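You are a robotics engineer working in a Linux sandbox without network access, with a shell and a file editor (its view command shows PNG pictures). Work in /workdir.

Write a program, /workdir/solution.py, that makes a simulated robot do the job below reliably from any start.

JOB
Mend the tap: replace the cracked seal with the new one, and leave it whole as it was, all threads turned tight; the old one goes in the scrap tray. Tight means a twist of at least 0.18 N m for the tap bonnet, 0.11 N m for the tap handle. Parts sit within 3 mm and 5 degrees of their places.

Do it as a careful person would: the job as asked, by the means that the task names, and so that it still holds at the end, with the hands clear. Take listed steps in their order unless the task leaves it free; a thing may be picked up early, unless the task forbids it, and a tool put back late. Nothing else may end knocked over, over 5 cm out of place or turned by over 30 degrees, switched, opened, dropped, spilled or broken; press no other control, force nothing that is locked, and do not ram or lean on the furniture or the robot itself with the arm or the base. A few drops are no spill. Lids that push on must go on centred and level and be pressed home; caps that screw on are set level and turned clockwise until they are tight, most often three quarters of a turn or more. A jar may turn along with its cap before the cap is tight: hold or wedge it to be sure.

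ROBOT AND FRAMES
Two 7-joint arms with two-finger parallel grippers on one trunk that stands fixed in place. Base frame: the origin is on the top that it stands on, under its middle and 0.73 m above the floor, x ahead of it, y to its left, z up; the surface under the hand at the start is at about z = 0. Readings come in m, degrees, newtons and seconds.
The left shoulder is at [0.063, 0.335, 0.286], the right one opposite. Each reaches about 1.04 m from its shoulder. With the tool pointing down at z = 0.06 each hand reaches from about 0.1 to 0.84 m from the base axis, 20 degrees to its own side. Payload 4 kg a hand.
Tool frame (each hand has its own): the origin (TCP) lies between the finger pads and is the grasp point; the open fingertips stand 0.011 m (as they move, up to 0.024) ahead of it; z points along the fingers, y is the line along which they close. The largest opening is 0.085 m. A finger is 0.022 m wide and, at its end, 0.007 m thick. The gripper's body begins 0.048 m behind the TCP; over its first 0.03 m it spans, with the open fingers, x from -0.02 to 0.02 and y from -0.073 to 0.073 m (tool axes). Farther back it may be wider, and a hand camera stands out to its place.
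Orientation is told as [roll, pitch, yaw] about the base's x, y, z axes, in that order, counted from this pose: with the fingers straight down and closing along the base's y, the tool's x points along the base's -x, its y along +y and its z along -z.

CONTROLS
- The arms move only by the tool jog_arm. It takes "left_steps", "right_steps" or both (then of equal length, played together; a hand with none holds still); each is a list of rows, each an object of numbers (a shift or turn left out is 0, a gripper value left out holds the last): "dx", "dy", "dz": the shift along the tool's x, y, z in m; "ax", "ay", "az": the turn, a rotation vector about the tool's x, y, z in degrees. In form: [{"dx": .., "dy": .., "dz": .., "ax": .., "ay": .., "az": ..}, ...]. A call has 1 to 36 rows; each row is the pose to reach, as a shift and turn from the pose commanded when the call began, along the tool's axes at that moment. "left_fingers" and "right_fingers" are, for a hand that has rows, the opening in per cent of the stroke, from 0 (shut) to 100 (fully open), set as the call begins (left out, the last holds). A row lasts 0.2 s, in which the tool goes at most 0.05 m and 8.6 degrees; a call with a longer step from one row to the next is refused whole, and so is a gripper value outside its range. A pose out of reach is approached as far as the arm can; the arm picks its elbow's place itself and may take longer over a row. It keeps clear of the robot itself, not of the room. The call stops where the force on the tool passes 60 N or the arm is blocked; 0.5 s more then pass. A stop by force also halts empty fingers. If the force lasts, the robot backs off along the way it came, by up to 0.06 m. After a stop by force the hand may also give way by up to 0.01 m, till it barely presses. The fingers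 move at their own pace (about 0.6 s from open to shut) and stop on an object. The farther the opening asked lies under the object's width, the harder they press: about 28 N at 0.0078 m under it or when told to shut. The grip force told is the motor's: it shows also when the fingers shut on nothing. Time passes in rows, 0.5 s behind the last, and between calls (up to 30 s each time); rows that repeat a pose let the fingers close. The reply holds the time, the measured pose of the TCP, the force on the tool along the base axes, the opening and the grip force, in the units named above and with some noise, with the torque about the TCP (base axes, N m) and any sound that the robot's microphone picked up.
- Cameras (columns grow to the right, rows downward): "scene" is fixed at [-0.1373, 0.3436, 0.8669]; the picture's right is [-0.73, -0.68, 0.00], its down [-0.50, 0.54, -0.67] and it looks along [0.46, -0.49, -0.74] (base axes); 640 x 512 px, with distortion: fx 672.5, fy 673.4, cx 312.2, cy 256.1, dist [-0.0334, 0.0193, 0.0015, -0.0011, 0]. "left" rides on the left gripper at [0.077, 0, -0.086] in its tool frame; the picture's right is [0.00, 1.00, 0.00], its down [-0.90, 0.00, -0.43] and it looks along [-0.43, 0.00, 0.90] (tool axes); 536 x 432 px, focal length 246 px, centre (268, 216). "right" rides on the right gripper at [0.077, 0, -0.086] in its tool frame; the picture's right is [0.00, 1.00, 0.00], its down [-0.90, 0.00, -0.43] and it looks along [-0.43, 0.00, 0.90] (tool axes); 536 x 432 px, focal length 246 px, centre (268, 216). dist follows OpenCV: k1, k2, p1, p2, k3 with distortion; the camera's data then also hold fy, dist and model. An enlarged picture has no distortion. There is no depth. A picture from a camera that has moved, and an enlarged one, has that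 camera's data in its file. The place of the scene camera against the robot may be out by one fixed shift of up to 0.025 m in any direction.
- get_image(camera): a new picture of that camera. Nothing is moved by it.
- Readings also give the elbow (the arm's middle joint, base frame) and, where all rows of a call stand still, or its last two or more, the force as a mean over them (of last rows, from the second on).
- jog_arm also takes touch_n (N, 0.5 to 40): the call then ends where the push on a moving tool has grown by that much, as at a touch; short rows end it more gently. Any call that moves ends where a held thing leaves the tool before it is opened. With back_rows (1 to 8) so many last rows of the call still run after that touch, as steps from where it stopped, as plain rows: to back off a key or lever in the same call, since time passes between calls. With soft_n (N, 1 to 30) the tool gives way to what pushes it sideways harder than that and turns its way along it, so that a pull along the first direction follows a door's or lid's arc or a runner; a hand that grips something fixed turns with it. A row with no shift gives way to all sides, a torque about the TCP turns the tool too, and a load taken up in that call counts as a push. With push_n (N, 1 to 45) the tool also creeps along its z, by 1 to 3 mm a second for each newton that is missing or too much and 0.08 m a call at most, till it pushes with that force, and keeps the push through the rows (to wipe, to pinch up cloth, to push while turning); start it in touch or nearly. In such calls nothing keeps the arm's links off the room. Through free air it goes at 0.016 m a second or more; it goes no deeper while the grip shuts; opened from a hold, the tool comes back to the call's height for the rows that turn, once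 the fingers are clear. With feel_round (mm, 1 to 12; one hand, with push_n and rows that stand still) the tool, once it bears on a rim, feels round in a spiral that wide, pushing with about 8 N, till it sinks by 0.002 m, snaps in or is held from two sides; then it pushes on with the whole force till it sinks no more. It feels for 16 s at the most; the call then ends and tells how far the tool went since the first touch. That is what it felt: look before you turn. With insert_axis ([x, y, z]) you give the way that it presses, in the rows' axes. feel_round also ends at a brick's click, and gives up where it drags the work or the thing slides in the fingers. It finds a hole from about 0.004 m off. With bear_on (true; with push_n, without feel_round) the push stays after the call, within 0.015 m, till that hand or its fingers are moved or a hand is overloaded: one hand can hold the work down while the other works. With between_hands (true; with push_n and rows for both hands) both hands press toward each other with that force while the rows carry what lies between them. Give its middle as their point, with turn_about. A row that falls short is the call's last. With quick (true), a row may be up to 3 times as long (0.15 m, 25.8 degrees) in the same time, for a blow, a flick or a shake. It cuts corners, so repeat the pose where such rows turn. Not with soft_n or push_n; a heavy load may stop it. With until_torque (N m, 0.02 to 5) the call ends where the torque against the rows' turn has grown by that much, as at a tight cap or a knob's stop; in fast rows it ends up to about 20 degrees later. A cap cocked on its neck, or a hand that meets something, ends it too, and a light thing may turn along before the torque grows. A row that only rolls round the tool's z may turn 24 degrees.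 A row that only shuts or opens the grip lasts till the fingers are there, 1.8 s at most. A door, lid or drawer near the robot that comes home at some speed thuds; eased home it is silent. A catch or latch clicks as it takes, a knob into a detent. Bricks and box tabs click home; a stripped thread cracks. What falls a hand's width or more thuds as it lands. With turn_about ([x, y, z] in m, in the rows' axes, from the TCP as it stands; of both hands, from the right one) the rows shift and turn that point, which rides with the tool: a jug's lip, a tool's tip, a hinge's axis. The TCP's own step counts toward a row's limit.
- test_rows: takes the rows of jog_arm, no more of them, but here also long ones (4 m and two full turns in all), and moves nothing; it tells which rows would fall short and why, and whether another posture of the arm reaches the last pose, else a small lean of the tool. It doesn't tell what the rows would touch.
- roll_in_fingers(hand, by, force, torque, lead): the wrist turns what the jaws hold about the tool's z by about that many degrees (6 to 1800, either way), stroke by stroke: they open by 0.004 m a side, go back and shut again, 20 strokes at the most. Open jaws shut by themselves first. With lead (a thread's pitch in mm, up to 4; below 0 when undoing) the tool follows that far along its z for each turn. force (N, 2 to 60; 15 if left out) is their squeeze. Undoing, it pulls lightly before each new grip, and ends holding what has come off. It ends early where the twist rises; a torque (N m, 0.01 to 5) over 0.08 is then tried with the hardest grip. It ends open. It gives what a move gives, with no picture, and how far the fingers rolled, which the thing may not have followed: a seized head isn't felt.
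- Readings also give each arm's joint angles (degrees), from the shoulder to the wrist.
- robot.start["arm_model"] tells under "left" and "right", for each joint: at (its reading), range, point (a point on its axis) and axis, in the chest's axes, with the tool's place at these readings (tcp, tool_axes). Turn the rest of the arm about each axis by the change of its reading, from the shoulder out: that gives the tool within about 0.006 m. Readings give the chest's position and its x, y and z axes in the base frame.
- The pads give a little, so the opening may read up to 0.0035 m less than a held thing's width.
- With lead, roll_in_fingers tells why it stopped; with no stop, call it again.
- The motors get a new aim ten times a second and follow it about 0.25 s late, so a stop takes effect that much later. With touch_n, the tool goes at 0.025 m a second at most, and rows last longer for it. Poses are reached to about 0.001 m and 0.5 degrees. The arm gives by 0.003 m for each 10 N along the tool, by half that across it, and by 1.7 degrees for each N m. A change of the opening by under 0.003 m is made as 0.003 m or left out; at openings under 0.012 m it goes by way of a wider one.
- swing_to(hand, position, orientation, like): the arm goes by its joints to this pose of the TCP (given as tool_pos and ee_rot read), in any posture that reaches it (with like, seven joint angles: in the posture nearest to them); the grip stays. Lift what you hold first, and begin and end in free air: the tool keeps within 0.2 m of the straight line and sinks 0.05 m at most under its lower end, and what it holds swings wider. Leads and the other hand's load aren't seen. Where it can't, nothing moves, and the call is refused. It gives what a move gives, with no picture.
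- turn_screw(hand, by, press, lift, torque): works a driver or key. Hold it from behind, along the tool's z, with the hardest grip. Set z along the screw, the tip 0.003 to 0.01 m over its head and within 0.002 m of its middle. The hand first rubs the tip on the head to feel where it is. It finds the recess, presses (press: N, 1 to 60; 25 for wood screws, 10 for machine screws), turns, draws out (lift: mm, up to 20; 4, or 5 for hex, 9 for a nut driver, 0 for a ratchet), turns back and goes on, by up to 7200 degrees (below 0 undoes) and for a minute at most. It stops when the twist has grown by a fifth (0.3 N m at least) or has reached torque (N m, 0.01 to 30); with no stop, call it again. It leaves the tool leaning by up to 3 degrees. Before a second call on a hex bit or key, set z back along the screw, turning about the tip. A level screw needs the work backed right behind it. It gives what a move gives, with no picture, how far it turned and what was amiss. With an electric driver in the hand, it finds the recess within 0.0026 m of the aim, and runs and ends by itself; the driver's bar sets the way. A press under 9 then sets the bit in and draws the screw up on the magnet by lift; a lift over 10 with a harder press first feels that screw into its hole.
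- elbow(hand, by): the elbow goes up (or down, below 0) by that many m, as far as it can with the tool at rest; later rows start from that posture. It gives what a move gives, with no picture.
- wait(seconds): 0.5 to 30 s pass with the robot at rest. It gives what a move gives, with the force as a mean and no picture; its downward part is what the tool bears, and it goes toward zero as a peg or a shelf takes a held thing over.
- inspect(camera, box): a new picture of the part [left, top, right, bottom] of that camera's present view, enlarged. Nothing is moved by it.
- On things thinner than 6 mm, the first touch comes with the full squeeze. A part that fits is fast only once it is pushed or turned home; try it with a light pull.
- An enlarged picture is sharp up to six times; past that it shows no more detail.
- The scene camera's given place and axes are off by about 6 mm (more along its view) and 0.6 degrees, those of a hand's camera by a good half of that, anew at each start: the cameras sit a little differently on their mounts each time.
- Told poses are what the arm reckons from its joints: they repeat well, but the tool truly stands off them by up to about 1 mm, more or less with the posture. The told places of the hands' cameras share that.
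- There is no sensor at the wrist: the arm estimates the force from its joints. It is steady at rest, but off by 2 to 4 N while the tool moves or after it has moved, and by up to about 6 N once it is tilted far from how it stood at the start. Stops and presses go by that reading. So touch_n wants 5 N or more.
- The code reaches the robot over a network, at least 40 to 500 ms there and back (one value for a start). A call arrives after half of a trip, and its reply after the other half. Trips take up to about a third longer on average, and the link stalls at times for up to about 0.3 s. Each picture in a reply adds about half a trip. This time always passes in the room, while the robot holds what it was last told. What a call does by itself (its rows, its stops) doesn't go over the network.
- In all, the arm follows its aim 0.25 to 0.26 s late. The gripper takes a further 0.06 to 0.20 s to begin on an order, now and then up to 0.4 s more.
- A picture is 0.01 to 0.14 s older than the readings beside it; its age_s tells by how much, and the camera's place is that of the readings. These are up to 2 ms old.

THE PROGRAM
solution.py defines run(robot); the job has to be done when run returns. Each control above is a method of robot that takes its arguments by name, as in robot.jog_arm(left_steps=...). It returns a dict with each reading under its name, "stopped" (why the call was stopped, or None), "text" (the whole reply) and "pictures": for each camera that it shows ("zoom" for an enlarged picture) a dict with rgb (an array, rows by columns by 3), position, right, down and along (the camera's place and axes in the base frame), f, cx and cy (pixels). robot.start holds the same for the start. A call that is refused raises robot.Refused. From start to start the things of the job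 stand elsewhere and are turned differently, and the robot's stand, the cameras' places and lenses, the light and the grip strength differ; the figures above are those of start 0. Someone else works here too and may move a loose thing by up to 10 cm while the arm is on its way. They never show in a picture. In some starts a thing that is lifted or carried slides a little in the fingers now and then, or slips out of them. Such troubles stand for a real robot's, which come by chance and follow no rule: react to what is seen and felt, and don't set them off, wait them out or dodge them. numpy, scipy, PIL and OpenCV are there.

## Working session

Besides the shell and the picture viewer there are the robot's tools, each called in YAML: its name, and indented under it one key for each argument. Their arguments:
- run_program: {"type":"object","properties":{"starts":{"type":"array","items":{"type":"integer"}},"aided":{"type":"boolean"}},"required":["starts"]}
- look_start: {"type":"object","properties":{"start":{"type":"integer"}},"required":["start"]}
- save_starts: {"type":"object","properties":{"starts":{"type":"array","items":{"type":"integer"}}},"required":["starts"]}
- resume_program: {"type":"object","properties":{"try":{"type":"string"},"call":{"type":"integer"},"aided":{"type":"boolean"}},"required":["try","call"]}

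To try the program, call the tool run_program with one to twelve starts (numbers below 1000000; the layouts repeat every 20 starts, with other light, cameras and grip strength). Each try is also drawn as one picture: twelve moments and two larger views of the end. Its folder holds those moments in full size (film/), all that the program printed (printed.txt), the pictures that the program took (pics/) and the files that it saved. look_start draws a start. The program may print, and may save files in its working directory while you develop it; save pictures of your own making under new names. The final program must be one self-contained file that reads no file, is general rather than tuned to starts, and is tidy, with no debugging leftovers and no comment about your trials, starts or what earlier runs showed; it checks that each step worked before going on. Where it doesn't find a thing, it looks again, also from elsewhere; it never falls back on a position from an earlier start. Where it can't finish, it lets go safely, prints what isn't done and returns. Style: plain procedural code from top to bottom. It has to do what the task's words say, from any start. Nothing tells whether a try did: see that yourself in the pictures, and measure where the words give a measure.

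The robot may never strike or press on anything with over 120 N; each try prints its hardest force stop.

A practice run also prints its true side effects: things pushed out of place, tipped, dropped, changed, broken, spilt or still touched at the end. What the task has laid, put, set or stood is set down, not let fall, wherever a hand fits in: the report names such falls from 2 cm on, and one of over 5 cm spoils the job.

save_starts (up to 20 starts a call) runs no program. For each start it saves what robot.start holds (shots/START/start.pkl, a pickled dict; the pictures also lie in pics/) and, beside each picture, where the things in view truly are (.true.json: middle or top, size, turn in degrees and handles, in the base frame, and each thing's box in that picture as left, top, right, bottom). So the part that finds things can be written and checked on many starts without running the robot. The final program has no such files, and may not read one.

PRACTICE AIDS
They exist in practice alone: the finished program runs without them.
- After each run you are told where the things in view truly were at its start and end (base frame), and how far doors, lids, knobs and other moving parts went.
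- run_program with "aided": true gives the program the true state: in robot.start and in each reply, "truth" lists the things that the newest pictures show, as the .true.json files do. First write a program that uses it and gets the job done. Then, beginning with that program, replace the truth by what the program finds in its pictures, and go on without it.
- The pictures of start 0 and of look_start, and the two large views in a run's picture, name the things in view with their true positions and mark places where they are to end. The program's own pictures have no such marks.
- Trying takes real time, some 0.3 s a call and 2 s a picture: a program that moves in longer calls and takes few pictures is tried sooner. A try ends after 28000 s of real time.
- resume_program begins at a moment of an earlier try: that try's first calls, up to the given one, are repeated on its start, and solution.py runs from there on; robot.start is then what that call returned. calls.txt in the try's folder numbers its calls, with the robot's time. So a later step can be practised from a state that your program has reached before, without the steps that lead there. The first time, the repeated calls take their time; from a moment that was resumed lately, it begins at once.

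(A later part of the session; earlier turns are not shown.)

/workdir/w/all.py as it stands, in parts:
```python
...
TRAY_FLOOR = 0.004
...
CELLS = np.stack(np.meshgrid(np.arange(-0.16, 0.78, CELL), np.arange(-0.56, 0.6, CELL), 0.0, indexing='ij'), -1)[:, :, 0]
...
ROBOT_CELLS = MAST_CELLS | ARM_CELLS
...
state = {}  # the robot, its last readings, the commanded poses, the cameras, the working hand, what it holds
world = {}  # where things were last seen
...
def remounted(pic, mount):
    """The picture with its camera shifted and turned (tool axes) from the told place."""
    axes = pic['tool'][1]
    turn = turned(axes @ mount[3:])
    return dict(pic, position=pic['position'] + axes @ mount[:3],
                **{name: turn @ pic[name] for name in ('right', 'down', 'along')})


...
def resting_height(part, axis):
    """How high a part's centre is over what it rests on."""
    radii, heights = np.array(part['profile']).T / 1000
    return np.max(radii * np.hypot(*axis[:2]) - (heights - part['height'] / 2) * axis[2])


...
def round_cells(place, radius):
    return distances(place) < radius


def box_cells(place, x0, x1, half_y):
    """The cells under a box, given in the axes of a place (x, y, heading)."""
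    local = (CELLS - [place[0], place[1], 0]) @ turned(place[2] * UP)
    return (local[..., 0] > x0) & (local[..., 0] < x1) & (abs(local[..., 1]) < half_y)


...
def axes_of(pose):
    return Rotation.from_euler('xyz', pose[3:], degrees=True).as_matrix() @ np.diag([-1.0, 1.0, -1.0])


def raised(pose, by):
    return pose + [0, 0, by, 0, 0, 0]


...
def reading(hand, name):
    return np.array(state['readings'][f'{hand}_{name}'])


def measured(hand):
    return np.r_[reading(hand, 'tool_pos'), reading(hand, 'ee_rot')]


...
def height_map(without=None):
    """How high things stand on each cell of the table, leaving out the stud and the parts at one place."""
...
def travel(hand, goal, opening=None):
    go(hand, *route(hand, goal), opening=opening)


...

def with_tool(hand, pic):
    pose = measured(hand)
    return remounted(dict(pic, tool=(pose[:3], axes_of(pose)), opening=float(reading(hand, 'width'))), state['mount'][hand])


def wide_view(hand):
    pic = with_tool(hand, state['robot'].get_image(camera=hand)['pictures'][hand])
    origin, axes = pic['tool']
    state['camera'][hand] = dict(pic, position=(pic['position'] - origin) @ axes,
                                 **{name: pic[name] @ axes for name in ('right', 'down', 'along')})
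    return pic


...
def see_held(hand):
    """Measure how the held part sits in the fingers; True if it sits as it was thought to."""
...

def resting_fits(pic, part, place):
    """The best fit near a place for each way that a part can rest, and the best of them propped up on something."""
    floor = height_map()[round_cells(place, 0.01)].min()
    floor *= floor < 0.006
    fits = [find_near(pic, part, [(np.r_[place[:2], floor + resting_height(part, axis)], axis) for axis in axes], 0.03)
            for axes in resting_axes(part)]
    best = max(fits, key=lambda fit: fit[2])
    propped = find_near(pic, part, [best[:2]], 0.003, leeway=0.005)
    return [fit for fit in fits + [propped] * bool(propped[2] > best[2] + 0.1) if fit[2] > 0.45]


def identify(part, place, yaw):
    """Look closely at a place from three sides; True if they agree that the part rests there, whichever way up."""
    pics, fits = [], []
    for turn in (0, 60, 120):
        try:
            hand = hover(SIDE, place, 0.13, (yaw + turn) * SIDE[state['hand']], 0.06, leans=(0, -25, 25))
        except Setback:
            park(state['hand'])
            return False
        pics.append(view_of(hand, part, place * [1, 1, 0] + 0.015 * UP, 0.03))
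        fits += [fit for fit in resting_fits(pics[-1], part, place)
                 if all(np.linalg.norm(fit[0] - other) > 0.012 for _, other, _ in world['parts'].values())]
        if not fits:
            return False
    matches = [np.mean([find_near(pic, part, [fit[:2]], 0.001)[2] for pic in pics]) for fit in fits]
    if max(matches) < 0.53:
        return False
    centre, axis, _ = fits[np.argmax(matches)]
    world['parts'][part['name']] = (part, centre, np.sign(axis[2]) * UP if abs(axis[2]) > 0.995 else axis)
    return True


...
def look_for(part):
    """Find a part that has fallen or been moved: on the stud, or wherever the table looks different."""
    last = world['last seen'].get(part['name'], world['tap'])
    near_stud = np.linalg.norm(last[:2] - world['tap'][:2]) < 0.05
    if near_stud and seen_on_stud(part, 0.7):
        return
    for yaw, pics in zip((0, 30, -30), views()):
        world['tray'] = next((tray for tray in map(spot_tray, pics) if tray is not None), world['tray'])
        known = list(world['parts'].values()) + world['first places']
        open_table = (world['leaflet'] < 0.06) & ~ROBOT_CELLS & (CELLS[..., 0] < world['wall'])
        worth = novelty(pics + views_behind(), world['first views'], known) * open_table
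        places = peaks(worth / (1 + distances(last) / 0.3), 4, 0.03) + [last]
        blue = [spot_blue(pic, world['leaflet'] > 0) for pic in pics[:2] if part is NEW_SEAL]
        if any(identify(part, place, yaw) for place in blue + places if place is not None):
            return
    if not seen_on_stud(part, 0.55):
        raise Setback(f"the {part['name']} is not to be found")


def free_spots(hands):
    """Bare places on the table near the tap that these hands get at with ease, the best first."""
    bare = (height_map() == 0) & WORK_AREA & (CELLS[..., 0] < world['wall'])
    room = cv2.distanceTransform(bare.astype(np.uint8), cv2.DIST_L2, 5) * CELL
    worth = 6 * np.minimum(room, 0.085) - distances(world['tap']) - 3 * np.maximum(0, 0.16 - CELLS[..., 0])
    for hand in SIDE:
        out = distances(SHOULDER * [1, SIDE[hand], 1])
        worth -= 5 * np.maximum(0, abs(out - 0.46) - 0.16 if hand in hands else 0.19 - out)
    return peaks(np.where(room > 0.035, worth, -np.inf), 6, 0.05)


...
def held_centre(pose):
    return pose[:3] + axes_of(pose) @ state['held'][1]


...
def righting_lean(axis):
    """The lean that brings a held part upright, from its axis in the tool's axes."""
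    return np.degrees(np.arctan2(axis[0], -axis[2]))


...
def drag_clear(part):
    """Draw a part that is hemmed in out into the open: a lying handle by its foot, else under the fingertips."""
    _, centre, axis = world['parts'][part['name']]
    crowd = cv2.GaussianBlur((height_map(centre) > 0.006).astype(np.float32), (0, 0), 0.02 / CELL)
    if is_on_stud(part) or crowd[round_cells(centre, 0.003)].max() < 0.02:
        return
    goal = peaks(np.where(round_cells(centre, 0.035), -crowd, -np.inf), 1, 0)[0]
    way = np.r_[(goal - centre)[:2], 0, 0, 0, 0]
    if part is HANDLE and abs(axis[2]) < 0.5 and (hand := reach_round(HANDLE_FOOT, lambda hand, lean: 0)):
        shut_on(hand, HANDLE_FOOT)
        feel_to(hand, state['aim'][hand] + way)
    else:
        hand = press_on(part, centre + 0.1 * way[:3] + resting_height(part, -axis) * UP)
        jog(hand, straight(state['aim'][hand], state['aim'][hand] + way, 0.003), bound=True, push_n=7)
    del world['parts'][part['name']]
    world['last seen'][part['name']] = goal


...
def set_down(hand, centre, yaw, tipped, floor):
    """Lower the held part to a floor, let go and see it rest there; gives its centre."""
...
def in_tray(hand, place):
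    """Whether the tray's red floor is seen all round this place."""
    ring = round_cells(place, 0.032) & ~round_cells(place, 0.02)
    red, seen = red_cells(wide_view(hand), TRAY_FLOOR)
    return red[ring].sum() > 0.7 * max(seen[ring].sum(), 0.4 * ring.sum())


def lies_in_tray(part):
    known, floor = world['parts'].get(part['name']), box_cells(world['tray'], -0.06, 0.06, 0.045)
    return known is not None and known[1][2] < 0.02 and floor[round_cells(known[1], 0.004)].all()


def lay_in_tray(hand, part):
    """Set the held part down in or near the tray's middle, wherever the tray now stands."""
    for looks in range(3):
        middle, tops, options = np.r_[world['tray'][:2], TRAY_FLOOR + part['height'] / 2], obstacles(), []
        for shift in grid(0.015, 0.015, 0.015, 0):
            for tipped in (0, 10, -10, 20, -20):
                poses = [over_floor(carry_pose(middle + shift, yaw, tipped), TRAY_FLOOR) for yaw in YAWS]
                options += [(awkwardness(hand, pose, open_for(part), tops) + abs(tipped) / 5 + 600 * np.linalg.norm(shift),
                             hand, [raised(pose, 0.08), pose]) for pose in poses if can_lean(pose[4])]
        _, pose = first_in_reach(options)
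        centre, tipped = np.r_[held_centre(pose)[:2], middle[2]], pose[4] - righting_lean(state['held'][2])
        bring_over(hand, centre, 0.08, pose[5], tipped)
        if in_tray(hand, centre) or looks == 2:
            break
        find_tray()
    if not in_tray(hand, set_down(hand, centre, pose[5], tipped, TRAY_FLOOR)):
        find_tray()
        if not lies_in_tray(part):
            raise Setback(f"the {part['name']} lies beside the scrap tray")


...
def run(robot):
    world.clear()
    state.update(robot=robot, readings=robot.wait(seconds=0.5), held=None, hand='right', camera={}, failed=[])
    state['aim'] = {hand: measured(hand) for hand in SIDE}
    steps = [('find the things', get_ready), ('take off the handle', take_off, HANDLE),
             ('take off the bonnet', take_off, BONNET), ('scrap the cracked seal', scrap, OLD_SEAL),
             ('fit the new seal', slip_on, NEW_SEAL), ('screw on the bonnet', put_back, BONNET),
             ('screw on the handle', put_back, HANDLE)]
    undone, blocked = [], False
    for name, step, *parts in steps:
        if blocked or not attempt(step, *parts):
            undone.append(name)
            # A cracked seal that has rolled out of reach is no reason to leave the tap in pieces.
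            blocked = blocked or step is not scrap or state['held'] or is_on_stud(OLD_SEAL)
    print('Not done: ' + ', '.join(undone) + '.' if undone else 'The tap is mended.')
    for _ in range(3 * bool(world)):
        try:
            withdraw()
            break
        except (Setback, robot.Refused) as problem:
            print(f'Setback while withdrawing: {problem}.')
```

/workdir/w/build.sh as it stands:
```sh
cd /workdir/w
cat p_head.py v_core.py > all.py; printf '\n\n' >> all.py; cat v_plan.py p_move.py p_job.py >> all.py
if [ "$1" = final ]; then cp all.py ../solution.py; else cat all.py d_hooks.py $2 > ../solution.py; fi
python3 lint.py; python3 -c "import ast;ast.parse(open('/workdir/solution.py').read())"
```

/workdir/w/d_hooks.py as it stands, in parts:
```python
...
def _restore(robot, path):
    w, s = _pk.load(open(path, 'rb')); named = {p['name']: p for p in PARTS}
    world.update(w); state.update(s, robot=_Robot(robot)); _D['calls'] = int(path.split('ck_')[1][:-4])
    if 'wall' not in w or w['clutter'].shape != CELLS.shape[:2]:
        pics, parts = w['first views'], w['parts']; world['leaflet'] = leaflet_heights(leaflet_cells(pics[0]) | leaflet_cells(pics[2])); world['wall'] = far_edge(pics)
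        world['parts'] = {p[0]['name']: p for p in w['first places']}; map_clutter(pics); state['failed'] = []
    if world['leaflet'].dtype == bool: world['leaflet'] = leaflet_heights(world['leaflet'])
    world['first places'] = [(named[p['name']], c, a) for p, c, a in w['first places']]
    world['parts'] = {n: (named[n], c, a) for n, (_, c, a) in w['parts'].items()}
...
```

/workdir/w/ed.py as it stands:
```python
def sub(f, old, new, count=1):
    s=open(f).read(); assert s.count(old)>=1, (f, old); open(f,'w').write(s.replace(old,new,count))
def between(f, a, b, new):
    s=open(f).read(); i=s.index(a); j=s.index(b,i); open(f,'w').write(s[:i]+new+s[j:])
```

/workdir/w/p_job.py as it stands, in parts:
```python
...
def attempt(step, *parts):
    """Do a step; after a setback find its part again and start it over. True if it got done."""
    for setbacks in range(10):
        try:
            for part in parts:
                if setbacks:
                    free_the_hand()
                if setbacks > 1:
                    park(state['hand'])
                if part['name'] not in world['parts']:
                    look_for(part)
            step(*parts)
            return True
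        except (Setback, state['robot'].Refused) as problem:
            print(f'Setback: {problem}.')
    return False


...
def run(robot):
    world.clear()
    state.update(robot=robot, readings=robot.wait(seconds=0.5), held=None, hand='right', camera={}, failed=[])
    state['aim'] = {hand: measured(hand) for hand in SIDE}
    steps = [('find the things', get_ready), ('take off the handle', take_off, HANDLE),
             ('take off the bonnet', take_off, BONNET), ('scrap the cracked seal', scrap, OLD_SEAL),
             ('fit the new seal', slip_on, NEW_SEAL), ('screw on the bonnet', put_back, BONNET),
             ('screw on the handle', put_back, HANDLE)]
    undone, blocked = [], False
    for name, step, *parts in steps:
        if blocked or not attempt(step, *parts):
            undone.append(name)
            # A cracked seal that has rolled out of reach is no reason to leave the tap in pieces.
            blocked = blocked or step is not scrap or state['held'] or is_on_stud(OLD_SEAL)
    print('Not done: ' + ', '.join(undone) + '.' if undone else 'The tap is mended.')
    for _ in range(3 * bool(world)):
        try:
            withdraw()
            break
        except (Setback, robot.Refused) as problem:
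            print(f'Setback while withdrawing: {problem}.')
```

View /workdir/w/m.png

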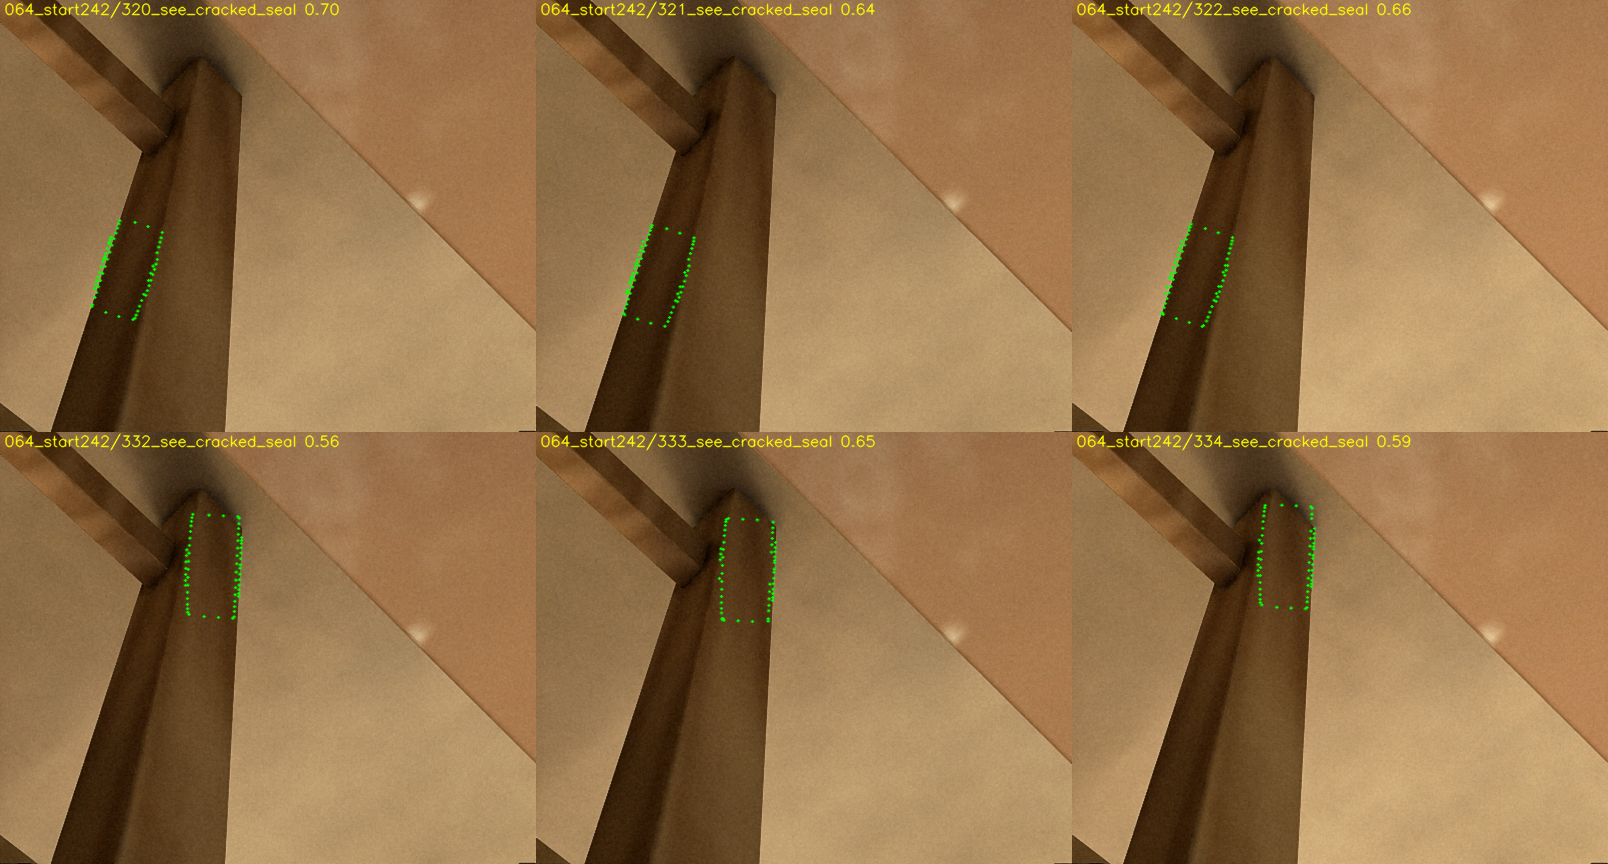

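```bash
cd /workdir/w && python3 - <<'E'
from ed import *
between('p_move.py','def with_tool(hand, pic):','def wide_view','''def with_tool(hand, pic):
    """The picture with its tool's pose, and with the camera at one and the same place on that tool."""
    pose = measured(hand)
    origin, axes = pose[:3], axes_of(pose)
    eye = state['eye'].setdefault(hand, (pic['position'] - origin) @ axes)
    pic = dict(pic, position=origin + axes @ eye, tool=(origin, axes), opening=float(reading(hand, 'width')))
    return remounted(pic, state['mount'][hand])


''')
sub('p_job.py',"hand='right', camera={}, failed=[])","hand='right', eye={}, camera={}, failed=[])")
sub('p_job.py',"floor = height_map()[round_cells(place, 0.01)].min()","floor = height_map()[round_cells(place, 0.01)].min(initial=1)")
sub('p_job.py',"crowd[round_cells(centre, 0.003)].max() < 0.02","crowd[round_cells(centre, 0.003)].max(initial=0) < 0.02")
sub('p_job.py',"def resting_fits(",'''def on_table(points):
    return (points[..., 0] > -0.15) & (points[..., 0] < world['wall']) & (abs(points[..., 1] - 0.02) < 0.56)


def resting_fits(''')
sub('p_job.py',"if fit[2] > 0.45]\n\n\ndef identify","if fit[2] > 0.45 and on_table(fit[0])]\n\n\ndef identify")
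sub('p_job.py',"    if max(matches) < 0.53:\n","    one_sided = np.ptp([pic['position'] for pic in pics], axis=0).max() < 0.03\n    if max(matches) < (0.72 if one_sided else 0.53):\n")
sub('p_job.py',"~ROBOT_CELLS & (CELLS[..., 0] < world['wall'])","~ROBOT_CELLS & on_table(CELLS)")
sub('p_job.py',"WORK_AREA & (CELLS[..., 0] < world['wall'])","WORK_AREA & on_table(CELLS)")
sub('p_job.py',"box_cells(world['tray'], -0.06, 0.06, 0.045)\n    return known is not None and known[1][2] < 0.02 and floor[round_cells(known[1], 0.004)].all()",
 "box_cells(world['tray'], -0.057, 0.057, 0.042)\n    return known is not None and known[1][2] < 0.02 and floor[round_cells(known[1], 0.002)].any()")
between('p_job.py',"        centre, tipped = np.r_[held_centre(pose)[:2], middle[2]]","        if in_tray(hand, centre) or looks",'''        travel(hand, raised(pose, 0.08))
        see_held(hand)
        axis = state['held'][2]
        centre = np.r_[held_centre(pose)[:2], TRAY_FLOOR + resting_height(part, axes_of(pose) @ axis)]
''')
sub('p_job.py',"set_down(hand, centre, pose[5], tipped, TRAY_FLOOR)):","set_down(hand, centre, pose[5], pose[4] - righting_lean(axis), TRAY_FLOOR)):")
sub('d_hooks.py',"world.update(w); state.update(s,","state['eye'] = {}; world.update(w); state.update(s,")
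E
sh build.sh; sed -n '/^def lay_in_tray/,/^def tray_strain/p' p_job.py; grep -n -E '\.(min|max|argmax|mean)\(|np\.median|np\.percentile|[^.]\b(min|max)\(' all.py | grep -v initial | cut -c1-170
```

```text
undefined set() unused {None} long [] lines 1611
def lay_in_tray(hand, part):
    """Set the held part down in or near the tray's middle, wherever the tray now stands."""
    for looks in range(3):
        middle, tops, options = np.r_[world['tray'][:2], TRAY_FLOOR + part['height'] / 2], obstacles(), []
        for shift in grid(0.015, 0.015, 0.015, 0):
            for tipped in (0, 10, -10, 20, -20):
                poses = [over_floor(carry_pose(middle + shift, yaw, tipped), TRAY_FLOOR) for yaw in YAWS]
                options += [(awkwardness(hand, pose, open_for(part), tops) + abs(tipped) / 5 + 600 * np.linalg.norm(shift),
                             hand, [raised(pose, 0.08), pose]) for pose in poses if can_lean(pose[4])]
        _, pose = first_in_reach(options)
        travel(hand, raised(pose, 0.08))
        see_held(hand)
        axis = state['held'][2]
        centre = np.r_[held_centre(pose)[:2], TRAY_FLOOR + resting_height(part, axes_of(pose) @ axis)]
        if in_tray(hand, centre) or looks == 2:
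            break
        find_tray()
    if not in_tray(hand, set_down(hand, centre, pose[5], pose[4] - righting_lean(axis), TRAY_FLOOR)):
        find_tray()
        if not lies_in_tray(part):
            raise Setback(f"the {part['name']} lies beside the scrap tray")


def tray_strain(hand, lean):
117:    k, rows = np.clip(worth.argmax(1), 1, len(steps) - 2), np.arange(len(uv))
127:    target, scale = uv + offset[:, None] * across, max(0.7, reach / 4)
138:    return values, matched.sum() / max(in_picture(pic, uv).sum(), len(uv) / 2)
149:        change = np.linalg.norm(change, axis=2) if sign is None else change.mean(2) * sign
150:        scores.append(np.mean(change / (abs(change) + 15) * in_picture(pic, uv), 1))
152:    return shifts[scores.argmax()], scores.max()
202:    return np.max(radii * np.hypot(*axis[:2]) - (heights - part['height'] / 2) * axis[2])
247:    jaws, squash = pic['tool'][1][:, 1], max(0, 1 - pic['opening'] / part['width'])
283:        return np.percentile(red - green, 25) > 0.19
284:    return (np.median(blue - red) > 0.4) == (part is NEW_SEAL)
296:    return max(fits, key=lambda fit: fit[2], default=(*guesses[0], 0.0))
302:    step = max(3 * pixel, radius / 25)
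349:    return colour - np.median(colour[seen & WORK_AREA], axis=0), seen
415:        if abs(max(sides) - 0.132) < 0.016 and abs(min(sides) - 0.102) < 0.016:
425:    return CELLS[max(found, key=lambda b: blue[b].max())].mean(0) + 0.0055 * UP if found else None
451:    if share.max() < 0.4:
453:    middle = CELLS[share > 0.9 * share.max()].mean(0)
461:    place, match = fit_plate(pic, max(trials, key=lambda t: t[0])[1], (3, 2))
477:    bare = sum((seen & (abs(colour).max(2) < 0.5)).sum(1) for colour, seen in views)
497:        alike = min(earlier, key=lambda old: np.linalg.norm(old['position'] - pic['position']))
499:        change = np.maximum(cv2.erode(before, disc(0.002)) - now, now - cv2.dilate(before, disc(0.002))).max(2)
511:        places.append(CELLS[np.unravel_index(worth.argmax(), worth.shape)].copy())
556:    if stopped or np.linalg.norm(miss[:3]) > (0.006 if bound else 0.0015) or max(abs(miss[3:])) > 3:
569:    count = int(max(1, np.ceil(np.linalg.norm(end[:3] - start[:3]) / pace), np.ceil(angle / turn)))
574:    return [pose for a, b in zip(corners, corners[1:]) if max(abs(a - b)) > 1e-6 for pose in straight(a, b, pace)]
580:    leaning = max(abs(start[4]), abs(poses[-1][4])) > 25 and 'touch_n' not in options
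586:        if leaning and reading(hand, 'elbow')[2] < min(0.48, arm_points(hand, state['aim'][hand])[0][2] - 0.02):
598:    return np.linalg.norm(miss[:3]) < 0.003 and max(abs(miss[3:])) < 2
665:    near = tops[np.linalg.norm(tops[:, :2] - balls[:, :2].mean(0), axis=1) < 0.28]
697:    cramped = max(0, 0.29 - reach) + max(0, reach - 0.68) + 10 * max(0, 0.04 - camera[2])
698:    cramped += max(0, 0.15 - np.linalg.norm((camera - SHOULDER * [1, -SIDE[hand], 1])[:2]))
699:    cramped += 2 * max(0, min(-pose[0], 0.05 - SIDE[hand] * pose[1]))  # across and behind the trunk
701:    twisted = abs(pose[5] - easy_yaw(hand, wrist, pose[5])) / 2 + max(0, bend - 105)
710:    if (cost > TOO_AWKWARD or max(np.r_[balls, before, forearm] @ [1, 0, 0, 1]) > world['wall']
722:        if radii.min() < min(berth, radii[0], radii[-1]) - 0.015:
723:            angle = np.arctan2(out[[0, -1], 1], out[[0, -1], 0]).mean()
744:    return pose - np.r_[1.2 * max(0, wrist_reach(hand, pose) - 0.71) * out, 0, 0, 0]
750:    return min(clearance(balls, tops), min(balls[:, 2] - balls[:, 3]) + 0.01, wrist_reach(hand, pose) - 0.235)
762:    if np.linalg.norm((goal - start)[:2]) < 0.012 and max(abs(goal - start)[3:]) < 12:
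766:    for level in np.arange(min(start[2], goal[2]), 0.37, 0.02).tolist() + [0.37]:
767:        ends = [raised(pose, max(0, level - pose[2])) for pose in (start, goal)]
774:            gap = min(room_at(hand, pose, balls, tops) for pose in corners[:1] + path_by(corners, 0.02))
778:    return max(options, key=lambda option: option[:2])[2] + [goal]
792:            go(hand, raised(state['aim'][hand], max(0, 0.3 - state['aim'][hand][2])))
863:    share = np.clip(2 * camera['f'] * radius / max((point - camera['position']) @ camera['along'], 0.01) / size[1], 0.18, 1)
872:        hover([hand], (max(world['tap'][0], 0.27), world['tap'][1]), 0.27, yaw, 0.05)
903:    world['parts'][part['name']] = (part, on_stud(max(centre[2], seat[2])), UP)
923:    waypoints = route(hand, pose) if world else [raised(start, max(0, 0.38 - start[2])), pose]
985:        best = int(np.argmax([score for _, score in shifts]))
1013:    best = max(fits, key=lambda fit: fit[2])
1032:    matches = [np.mean([find_near(pic, part, [fit[:2]], 0.001)[2] for pic in pics]) for fit in fits]
1033:    one_sided = np.ptp([pic['position'] for pic in pics], axis=0).max() < 0.03
1034:    if max(matches) < (0.72 if one_sided else 0.53):
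1036:    centre, axis, _ = fits[np.argmax(matches)]
1042:    hand = hover([world['thread hand']], world['tap'], max(0.16, part['seat'] + 0.08), 0, 0.05)
1131:    return raised(pose, max(0, floor + 0.024 * np.cos(lean) + 0.011 * abs(np.sin(lean)) - pose[2]))
1137:    return over_floor(pose, max(0, centre[2] - resting_height(part, axis)) + 0.0022)
1184:    options = [(cost + min(onward(hand, lean), detour(lean)), hand, [backed(pose, 0.05), pose])
1193:        pose = grasp_pose(part, centre, axis, min(yaws_for(axis), key=lambda yaw: abs(yaw - pose[5])), pose[4])
1255:        put_aside(hand, min(SIDE, key=lambda other: onward(other, 0)))
1287:    axis = max(sum(resting_axes(part), []), key=lambda rest: rest @ axis if part['turns'] else abs(rest @ axis))
1303:                cost += min(grip[0] + detour(grip[3]) for grip in grips(part, centre, axis, tops))
1322:        cost = max(awkwardness(hand, pose, open_for(part), tops) for pose in sweep)
1346:    travel(hand, raised(stud_pose(part, height, low), max(clear_of_stud(part, height), 0.045)), open_for(part))
1354:        height = min(height + lead, part['seat'] + part['turns'] * part['pitch'] + 0.002)
1432:        height = part['seat'] + part['pitch'] * max(to_go, 0) / 360
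1437:            end = stud_pose(part, max(height - lead, part['seat']), low)
1486:    return red[ring].sum() > 0.7 * max(seen[ring].sum(), 0.4 * ring.sum())
1520:    return min(strain(hand, np.r_[world['tray'][:2], 0.03, 0, lean, yaw]) for yaw in YAWS) + min(tried / 2, 8)
1528:        return min((strains[hand] + tipped / 5)[tipped < 22]) if can_lean(lean) else np.inf
```

```bash
cd /workdir/w && python3 - <<'E'
from ed import *
sub('p_job.py',"except (Setback, state['robot'].Refused) as problem:","except (Setback, ValueError, state['robot'].Refused) as problem:")
sub('p_job.py',"except (Setback, robot.Refused) as problem:","except (Setback, ValueError, robot.Refused) as problem:")
E
sh build.sh
```

```text
undefined set() unused {None} long [] lines 1611
```

run_program:
  starts: [242,282,248,160,161,163,164,167,169,170,171,172]

```text
start 242: the program ran to its end; ended at 731 s after 360 calls; force stops 0; side effects: none; picture: runs/066_start242/film.png
truly, at the start (base frame, m): new seal middle [0.249, 0.154, 0.006], turned -32.0 degrees; tap bonnet middle [0.12, -0.02, 0.089], turned -90.0 degrees; tap handle middle [0.12, -0.02, 0.154], turned -90.0 degrees; drip scrap top [0.18, -0.334, 0.004], turned -97.0 degrees; leaflet middle [0.383, -0.314, 0.133], turned -81.0 degrees; scrap tray middle [0.18, -0.334, 0.013], turned -97.0 degrees; handle rest middle [0.182, -0.191, 0.017], turned -110.0 degrees
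truly, at the end (base frame, m): tap bonnet middle [0.12, -0.02, 0.089], turned 3.0 degrees; tap handle middle [0.12, -0.02, 0.154], turned -90.0 degrees; cracked seal middle [0.181, -0.331, 0.01], turned 60.0 degrees; drip scrap top [0.18, -0.334, 0.004], turned -97.0 degrees; leaflet middle [0.383, -0.314, 0.133], turned -81.0 degrees
The tap is mended.

start 282: the program ran to its end; ended at 1055 s after 549 calls; force stops 0; side effects: none; picture: runs/066_start282/film.png
truly, at the start (base frame, m): new seal middle [0.249, 0.154, 0.006], turned -32.0 degrees; tap bonnet middle [0.12, -0.02, 0.089], turned -90.0 degrees; tap handle middle [0.12, -0.02, 0.154], turned -90.0 degrees; drip scrap top [0.18, -0.334, 0.004], turned -97.0 degrees; leaflet middle [0.383, -0.314, 0.133], turned -81.0 degrees; scrap tray middle [0.18, -0.334, 0.013], turned -97.0 degrees; handle rest middle [0.182, -0.191, 0.017], turned -110.0 degrees
truly, at the end (base frame, m): tap bonnet middle [0.12, -0.02, 0.089], turned 2.0 degrees; tap handle middle [0.12, -0.02, 0.154], turned 93.0 degrees; cracked seal middle [0.181, -0.331, 0.01], turned 60.0 degrees; drip scrap top [0.18, -0.334, 0.004], turned -97.0 degrees; leaflet middle [0.383, -0.314, 0.133], turned -81.0 degrees; tap spares carton middle [0.41, 0.4, 0.028], turned -98.0 degrees
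205 stopped in row 12 (left hand): the held thing left the tool; the commanded pose is now the measured  ['heard: thud']
Setback: the handle has slipped out of the fingers.
Setback: the fingers do not get round the handle.
Setback: the handle is not where it should be.
The tap is mended.

start 248: the program ran to its end; ended at 652 s after 336 calls; force stops 0; side effects: none; picture: runs/066_start248/film.png
truly, at the start (base frame, m): new seal middle [0.065, 0.219, 0.006], turned -16.0 degrees; tap bonnet middle [0.17, 0.03, 0.089], turned -90.0 degrees; tap handle middle [0.17, 0.03, 0.154], turned -90.0 degrees; drip scrap top [0.077, -0.181, 0.004], turned -119.0 degrees; tap spares carton middle [0.46, 0.45, 0.028], turned -98.0 degrees; leaflet middle [0.419, -0.318, 0.133], turned -99.0 degrees; handle rest middle [0.227, -0.122, 0.017], turned -75.0 degrees
truly, at the end (base frame, m): tap bonnet middle [0.17, 0.03, 0.089], turned 15.0 degrees; tap handle middle [0.17, 0.03, 0.154], turned -83.0 degrees; cracked seal middle [0.082, -0.18, 0.01], turned -105.0 degrees; drip scrap top [0.077, -0.181, 0.004], turned -119.0 degrees; leaflet middle [0.419, -0.318, 0.133], turned -99.0 degrees; tap spares carton middle [0.46, 0.45, 0.028], turned -98.0 degrees
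The tap is mended.

start 160: the program ran to its end; ended at 719 s after 410 calls; force stops 0; side effects: none; picture: runs/066_start160/film.png
truly, at the start (base frame, m): new seal middle [0.259, 0.038, 0.006], turned -177.0 degrees; tap bonnet middle [0.32, 0.13, 0.089], turned -90.0 degrees; tap handle middle [0.32, 0.13, 0.154], turned -90.0 degrees; drip scrap top [0.244, -0.181, 0.004], turned -76.0 degrees; leaflet middle [0.535, -0.191, 0.133], turned -84.0 degrees
truly, at the end (base frame, m): tap bonnet middle [0.32, 0.13, 0.089], turned -106.0 degrees; tap handle middle [0.32, 0.13, 0.154], turned -83.0 degrees; cracked seal middle [0.246, -0.181, 0.01], turned -105.0 degrees; drip scrap top [0.244, -0.181, 0.004], turned -76.0 degrees
The tap is mended.

start 161: the program ran to its end; ended at 674 s after 344 calls; force stops 0; side effects: none; picture: runs/066_start161/film.png
truly, at the start (base frame, m): new seal middle [0.312, 0.233, 0.006], turned -60.0 degrees; tap bonnet middle [0.27, 0.13, 0.089], turned -90.0 degrees; tap handle middle [0.27, 0.13, 0.154], turned -90.0 degrees; drip scrap top [0.258, -0.204, 0.004], turned -56.0 degrees; leaflet middle [0.533, -0.205, 0.133], turned -101.0 degrees; handle rest middle [0.189, 0.014, 0.017], turned -71.0 degrees
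truly, at the end (base frame, m): tap bonnet middle [0.27, 0.13, 0.089], turned -105.0 degrees; tap handle middle [0.27, 0.13, 0.154], turned -84.0 degrees; cracked seal middle [0.263, -0.205, 0.01], turned -90.0 degrees; drip scrap top [0.258, -0.204, 0.004], turned -56.0 degrees
The tap is mended.

start 163: the program ran to its end; ended at 712 s after 337 calls; force stops 0; side effects: none; picture: runs/066_start163/film.png
truly, at the start (base frame, m): new seal middle [0.355, 0.266, 0.006], turned 22.0 degrees; tap bonnet middle [0.32, 0.13, 0.089], turned -90.0 degrees; tap handle middle [0.32, 0.13, 0.154], turned -90.0 degrees; drip scrap top [0.354, -0.185, 0.004], turned -91.0 degrees; leaflet middle [0.536, -0.224, 0.133], turned -95.0 degrees; handle rest middle [0.329, -0.018, 0.017], turned -101.0 degrees; scrap tray middle [0.354, -0.185, 0.013], turned -91.0 degrees
truly, at the end (base frame, m): tap bonnet middle [0.32, 0.13, 0.089], turned -102.0 degrees; tap handle middle [0.32, 0.13, 0.154], turned -84.0 degrees; cracked seal middle [0.354, -0.185, 0.01], turned -105.0 degrees; drip scrap top [0.354, -0.185, 0.004], turned -91.0 degrees
549  ['the right tool went since the first touch: [-0.0001, -0.0002, -0.0005]']
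The tap is mended.

start 164: the program ran to its end; ended at 731 s after 380 calls; force stops 0; side effects: none; picture: runs/066_start164/film.png
truly, at the start (base frame, m): new seal middle [0.178, 0.309, 0.006], turned 58.0 degrees; tap bonnet middle [0.27, 0.08, 0.089], turned -90.0 degrees; tap handle middle [0.27, 0.08, 0.154], turned -90.0 degrees; drip scrap top [0.234, -0.219, 0.004], turned -86.0 degrees
truly, at the end (base frame, m): tap bonnet middle [0.27, 0.08, 0.089], turned 133.0 degrees; tap handle middle [0.27, 0.08, 0.154], turned -83.0 degrees; cracked seal middle [0.236, -0.22, 0.01], turned -105.0 degrees; drip scrap top [0.234, -0.219, 0.004], turned -86.0 degrees
The tap is mended.

start 167: the program ran to its end; ended at 740 s after 353 calls; force stops 0; side effects: none; picture: runs/066_start167/film.png
truly, at the start (base frame, m): new seal middle [0.19, 0.024, 0.006], turned 89.0 degrees; tap bonnet middle [0.22, 0.13, 0.089], turned -90.0 degrees; tap handle middle [0.22, 0.13, 0.154], turned -90.0 degrees; drip scrap top [0.242, -0.185, 0.004], turned -63.0 degrees; leaflet middle [0.5, -0.232, 0.133], turned -93.0 degrees; handle rest middle [0.3, -0.019, 0.017], turned -110.0 degrees
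truly, at the end (base frame, m): tap bonnet middle [0.22, 0.13, 0.089], turned -110.0 degrees; tap handle middle [0.22, 0.13, 0.154], turned -77.0 degrees; cracked seal middle [0.245, -0.186, 0.01], turned -90.0 degrees; drip scrap top [0.242, -0.185, 0.004], turned -63.0 degrees
The tap is mended.

start 169: the program ran to its end; ended at 658 s after 351 calls; force stops 0; side effects: none; picture: runs/066_start169/film.png
truly, at the start (base frame, m): new seal middle [0.047, 0.095, 0.006], turned 36.0 degrees; tap bonnet middle [0.17, 0.08, 0.089], turned -90.0 degrees; tap handle middle [0.17, 0.08, 0.154], turned -90.0 degrees; drip scrap top [0.19, -0.242, 0.004], turned -66.0 degrees; leaflet middle [0.409, -0.267, 0.133], turned -88.0 degrees; handle rest middle [0.234, -0.048, 0.017], turned -92.0 degrees
truly, at the end (base frame, m): tap bonnet middle [0.17, 0.08, 0.089], turned -114.0 degrees; tap handle middle [0.17, 0.08, 0.154], turned -73.0 degrees; cracked seal middle [0.191, -0.241, 0.01], turned -107.0 degrees; drip scrap top [0.19, -0.242, 0.004], turned -66.0 degrees; tap spares carton middle [0.46, 0.5, 0.028], turned -98.0 degrees
The tap is mended.

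start 170: the program ran to its end; ended at 845 s after 384 calls; force stops 0; side effects: none; picture: runs/066_start170/film.png
truly, at the start (base frame, m): new seal middle [0.353, 0.289, 0.006], turned -47.0 degrees; tap bonnet middle [0.27, 0.03, 0.089], turned -90.0 degrees; tap handle middle [0.27, 0.03, 0.154], turned -90.0 degrees; drip scrap top [0.282, -0.272, 0.004], turned -61.0 degrees; leaflet middle [0.502, -0.308, 0.133], turned -90.0 degrees; handle rest middle [0.243, -0.113, 0.017], turned -91.0 degrees
truly, at the end (base frame, m): tap bonnet middle [0.27, 0.03, 0.089], turned 2.0 degrees; tap handle middle [0.27, 0.03, 0.154], turned -86.0 degrees; cracked seal middle [0.284, -0.271, 0.01], turned -75.0 degrees; drip scrap top [0.282, -0.272, 0.004], turned -61.0 degrees
The tap is mended.

start 171: the program ran to its end; ended at 774 s after 350 calls; force stops 0; side effects: none; picture: runs/066_start171/film.png
truly, at the start (base frame, m): new seal middle [0.153, 0.238, 0.006], turned 155.0 degrees; tap bonnet middle [0.27, 0.13, 0.089], turned -90.0 degrees; tap handle middle [0.27, 0.13, 0.154], turned -90.0 degrees; drip scrap top [0.226, -0.207, 0.004], turned -71.0 degrees; leaflet middle [0.521, -0.218, 0.133], turned -73.0 degrees; handle rest middle [0.251, -0.037, 0.017], turned -74.0 degrees
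truly, at the end (base frame, m): tap bonnet middle [0.27, 0.13, 0.089], turned -106.0 degrees; tap handle middle [0.27, 0.13, 0.154], turned -79.0 degrees; cracked seal middle [0.231, -0.208, 0.01], turned -105.0 degrees; drip scrap top [0.226, -0.207, 0.004], turned -71.0 degrees
The tap is mended.

start 172: the program ran to its end; ended at 953 s after 441 calls; force stops 0; side effects: none; picture: runs/066_start172/film.png
truly, at the start (base frame, m): new seal middle [0.102, 0.173, 0.006], turned 116.0 degrees; tap bonnet middle [0.17, 0.13, 0.089], turned -90.0 degrees; tap handle middle [0.17, 0.13, 0.154], turned -90.0 degrees; drip scrap top [0.216, -0.16, 0.004], turned -123.0 degrees; tap spares carton middle [0.46, 0.55, 0.028], turned -98.0 degrees; leaflet middle [0.456, -0.241, 0.133], turned -82.0 degrees
truly, at the end (base frame, m): tap bonnet middle [0.17, 0.13, 0.089], turned 0.0 degrees; tap handle middle [0.17, 0.13, 0.154], turned -96.0 degrees; cracked seal middle [0.218, -0.16, 0.01], turned -105.0 degrees; drip scrap top [0.216, -0.16, 0.004], turned -123.0 degrees; tap spares carton middle [0.46, 0.55, 0.028], turned -98.0 degrees
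Setback: the new seal is not where it should be.
684 stopped in row 4 (right hand): the held thing left the tool; the commanded pose is now the measured  []
Setback: the handle has slipped out of the fingers.
The tap is mended.
```

```bash
cd /workdir/w && grep -n -E '>>>|plan|identify|drag|pick_up|put_aside|held|stopped|peaks' ../runs/066_start282/log.txt | sed -n 1,75p | cut -c1-200
```

```text
13:  19.6 #12 plan left [270.0, -15.0, 270.0] [0.0, 0.0, 0.0] cost 2.0
18:  27.6 #17 plan right [270.0, -15.0, 270.0] [0.0, 0.0, 0.0] cost 2.0
38:  64.5 #36 plan left [122.0, -19.0, 270.0] [0.0, 0.0, 0.0] cost 0.0
43:  67.9 #39 plan left [119.0, -20.0, 178.0] [0.0, 0.0, 90.0] cost 0.6
100: 200.9 #95 put_aside ['left', 'left']
101: 200.9 #95 peaks [([306.0, 38.0], 0.32), ([318.0, 88.0], 0.28), ([346.0, 8.0], 0.28), ([358.0, 58.0], 0.26), ([340.0, 134.0], 0.24), ([304.0, -20.0], 0.24)]
102: 200.9 #96 plan left [306.0, 38.0, 64.0] [0.0, 0.0, 0.0] cost 0.0
103: 200.9 #97   jog l travel 18 [278.7, 30.0, 224.0] [-0.2, 0.3, 13.1] F [-1.8, -3.2, -3.4] Tz -0.09 w 17.9 0.0 el 0.69 stopped in row 12 (left hand): the held thing left the tool; the commanded pose
104: 204.8 #97 >>> Setback: the handle has slipped out of the fingers.
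122: 231.6 #112 peaks [([338.0, -28.0], 0.44), ([294.0, -72.0], 0.41), ([314.0, -48.0], 0.34), ([324.0, -78.0], 0.07)]
123: 231.6 #112 identify ['handle']
124: 231.6 #113 plan right [285.0, -14.0, 118.0] [0.0, -25.0, -15.0] cost 4.3
130: 237.8 #116 plan right [311.0, 20.0, 118.0] [0.0, -25.0, -60.0] cost 4.2
136: 249.1 #119 plan right [365.0, 20.0, 118.0] [0.0, -25.0, -120.0] cost 4.6
159: 279.9 #128 plan left [120.0, -20.0, 106.0] [0.0, 0.0, 70.0] cost 8.0
193: 359.3 #161 put_aside ['left', 'left']
194: 359.3 #161 peaks [([302.0, 64.0], 0.31), ([332.0, 104.0], 0.26), ([362.0, 64.0], 0.25), ([344.0, 154.0], 0.23), ([406.0, 40.0], 0.22), ([382.0, 110.0], 0.22)]
195: 359.3 #162 plan left [302.0, 64.0, 28.0] [0.0, -0.1, 60.0] cost 0.5
197: 363.5 #164 held bonnet match 0.69 [0.9, 0.1, 15.3] [-0.5, -0.1] was [0.2, -0.0, 16.1] [-0.1, 0.1] err None 043_held_bonnet
199: 365.4 #166 held bonnet match 0.70 [1.0, 0.0, 15.3] [-0.6, -0.1] was [0.9, 0.0, 15.3] [-0.5, -0.1] err None 044_held_bonnet
201: 367.3 #168   jog l feel_to 16 [302.2, 64.9, 28.0] [0.0, -0.4, 60.1] F [0.8, -0.9, -2.4] Tz -0.04 w 33.9 37.6 el 0.61 stopped in row 16 (left hand): the force on the tool changed by as much as was
207: 373.3 #171 pick_up ['cracked seal']
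208: 373.3 #172 plan left [119.0, -20.0, 112.0] [0.0, 0.0, 0.0] cost 1.6
218: 388.5 #182 held cracked seal match 0.78 [0.6, 0.1, 19.5] [-0.0, -0.1] was [0.1, -0.0, 20.6] [-0.1, -0.3] err None 048_held_cracked_seal
219: 388.5 #183 plan left [182.0, -331.0, 29.0] [0.0, -0.0, 150.0] cost 1.3
222: 399.6 #186 held cracked seal match 0.83 [0.5, -0.2, 19.2] [0.0, -0.2] was [0.6, 0.0, 19.5] [-0.0, -0.1] err None 049_held_cracked_seal
234: 408.8 #192 pick_up ['new seal']
235: 408.8 #193 plan left [253.0, 156.0, 28.0] [0.0, 10.0, 15.0] cost 1.3
246: 428.4 #204 held new seal match 0.96 [-0.2, 0.2, 22.3] [9.1, -0.2] was [-0.3, -0.0, 22.6] [9.8, 0.0] err None 055_held_new_seal
247: 428.4 #205 plan left [124.0, -20.0, 114.0] [0.0, 9.2, 0.0] cost 1.0
249: 432.2 #207 held new seal match 0.95 [-0.2, 0.1, 22.2] [9.0, -0.0] was [-0.2, 0.0, 22.3] [9.1, -0.2] err None 056_held_new_seal
251: 433.3 #209   jog l feel_to 19 [123.3, -20.4, 113.9] [0.1, 9.1, -0.2] F [0.1, -3.3, 1.1] Tz -0.1 w 20.5 12.3 el 0.66 stopped in row 19 (left hand): the force on the tool changed by as much as was 
258: 441.0 #214 plan left [120.0, -20.0, 106.0] [0.0, 0.0, 70.0] cost 8.0
260: 441.0 #214 pick_up ['bonnet']
261: 441.0 #215 plan left [302.0, 65.0, 27.0] [0.0, 0.0, 60.0] cost 0.5
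271: 455.9 #225 held bonnet match 0.74 [1.1, -0.1, 14.7] [-0.8, 0.1] was [0.3, 0.0, 15.9] [0.1, 0.5] err None 060_held_bonnet
272: 455.9 #226 plan left [121.0, -19.0, 109.0] [0.0, -0.8, 70.0] cost 6.7
274: 459.9 #228 held bonnet match 0.70 [1.4, -0.0, 14.8] [-1.0, 0.2] was [1.1, 0.0, 14.7] [-0.8, 0.1] err None 061_held_bonnet
276: 461.0 #230   jog l feel_to 21 [120.4, -19.7, 109.6] [-0.2, -0.6, 69.8] F [0.2, -0.5, -0.4] Tz -0.11 w 33.9 37.4 el 0.67 stopped in row 21 (left hand): the force on the tool changed by as much as 
332: 552.5 #283 plan left [120.0, -20.0, 178.0] [0.0, 0.0, 90.0] cost 0.6
334: 552.5 #283 pick_up ['handle']
335: 552.5 #283 drag_clear ['handle']
336: 552.5 #283 peaks [([310.0, -18.0], -0.0)]
337: 552.5 #284 plan left [336.0, -28.0, 28.0] [0.0, 35.0, 49.0] cost 5.8
351: 570.4 #297 >>> Setback: the fingers do not get round the handle.
374: 603.3 #317 peaks [([298.0, -42.0], 0.52), ([334.0, 6.0], 0.5), ([310.0, -14.0], 0.44), ([198.0, -318.0], 0.06)]
375: 603.3 #317 identify ['handle']
376: 603.3 #318 plan right [243.0, -42.0, 118.0] [0.0, -25.0, 0.0] cost 4.9
382: 609.4 #321 plan right [271.0, 6.0, 118.0] [0.0, -25.0, -60.0] cost 4.4
388: 622.2 #324 plan right [325.0, 6.0, 118.0] [0.0, -25.0, -120.0] cost 4.6
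413: 659.9 #337 plan left [120.0, -20.0, 178.0] [0.0, 0.0, 90.0] cost 0.6
415: 659.9 #337 pick_up ['handle']
416: 659.9 #338 plan left [294.0, -36.0, 28.0] [0.0, 35.0, 48.7] cost 64.2
432: 680.3 #354 held handle match 0.75 [-26.6, 0.0, -4.2] [48.6, 0.1] was [-27.7, -0.0, -2.6] [48.8, -0.1] err None 094_held_handle
433: 680.3 #354 put_aside ['left', 'left']
434: 680.3 #354 peaks [([306.0, 38.0], 0.32), ([272.0, 116.0], 0.31), ([314.0, 88.0], 0.29), ([346.0, 8.0], 0.28), ([354.0, 58.0], 0.26), ([316.0, 140.0], 0.26)]
435: 680.3 #355 plan left [248.0, 110.0, 26.0] [0.0, 32.0, 15.0] cost 28.0
442: 695.9 #362 held handle match 0.67 [-26.6, 0.2, -4.0] [48.7, 0.1] was [-26.6, 0.0, -4.2] [48.6, 0.1] err None 095_held_handle
444: 697.9 #364   jog l feel_to 15 [248.3, 109.2, 27.9] [-0.2, 31.7, 14.8] F [0.5, -2.8, 0.4] Tz -0.37 w 30.4 38.1 el 0.59 stopped in row 15 (left hand): the force on the tool changed by as much as wa
448: 703.8 #367 >>> Setback: the handle is not where it should be.
471: 739.9 #387 peaks [([250.0, 94.0], 0.51), ([310.0, 114.0], 0.51), ([278.0, 106.0], 0.43), ([202.0, -332.0], 0.06)]
472: 739.9 #387 identify ['handle']
473: 739.9 #388 plan right [250.0, 94.0, 130.0] [0.0, 0.0, 0.0] cost 0.0
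479: 745.2 #391 plan right [250.0, 94.0, 130.0] [0.0, 0.0, -60.0] cost 0.4
485: 754.8 #394 plan right [250.0, 94.0, 130.0] [0.0, 0.0, -120.0] cost 0.8
502: 782.6 #399 plan left [120.0, -20.0, 178.0] [0.0, 0.0, 90.0] cost 0.6
504: 782.6 #399 pick_up ['handle']
505: 782.6 #400 plan left [253.0, 97.0, 28.0] [0.0, 10.0, 16.7] cost 60.3
515: 796.5 #410 held handle match 0.72 [-25.8, -0.1, 8.1] [56.9, 0.3] was [-26.0, -0.0, 8.8] [56.9, -0.1] err None 126_held_handle
516: 796.5 #410 put_aside ['left', 'left']
517: 796.5 #410 peaks [([306.0, 38.0], 0.32), ([272.0, 116.0], 0.31), ([314.0, 88.0], 0.29), ([346.0, 8.0], 0.28), ([354.0, 58.0], 0.26), ([316.0, 140.0], 0.26)]
518: 796.5 #411 plan left [247.0, 116.0, 27.0] [0.0, 6.8, 0.0] cost 25.2
520: 804.9 #413 held handle match 0.72 [-25.9, 0.1, 8.0] [56.9, 0.3] was [-25.8, 0.0, 8.1] [56.9, 0.3] err None 127_held_handle
522: 806.2 #415   jog l feel_to 15 [247.3, 115.8, 27.6] [0.2, 6.9, 0.1] F [0.9, -1.8, 1.3] Tz -0.06 w 30.4 37.8 el 0.64 stopped in row 15 (left hand): the force on the tool changed by as much as was a
526: 812.1 #418 pick_up ['handle']
```

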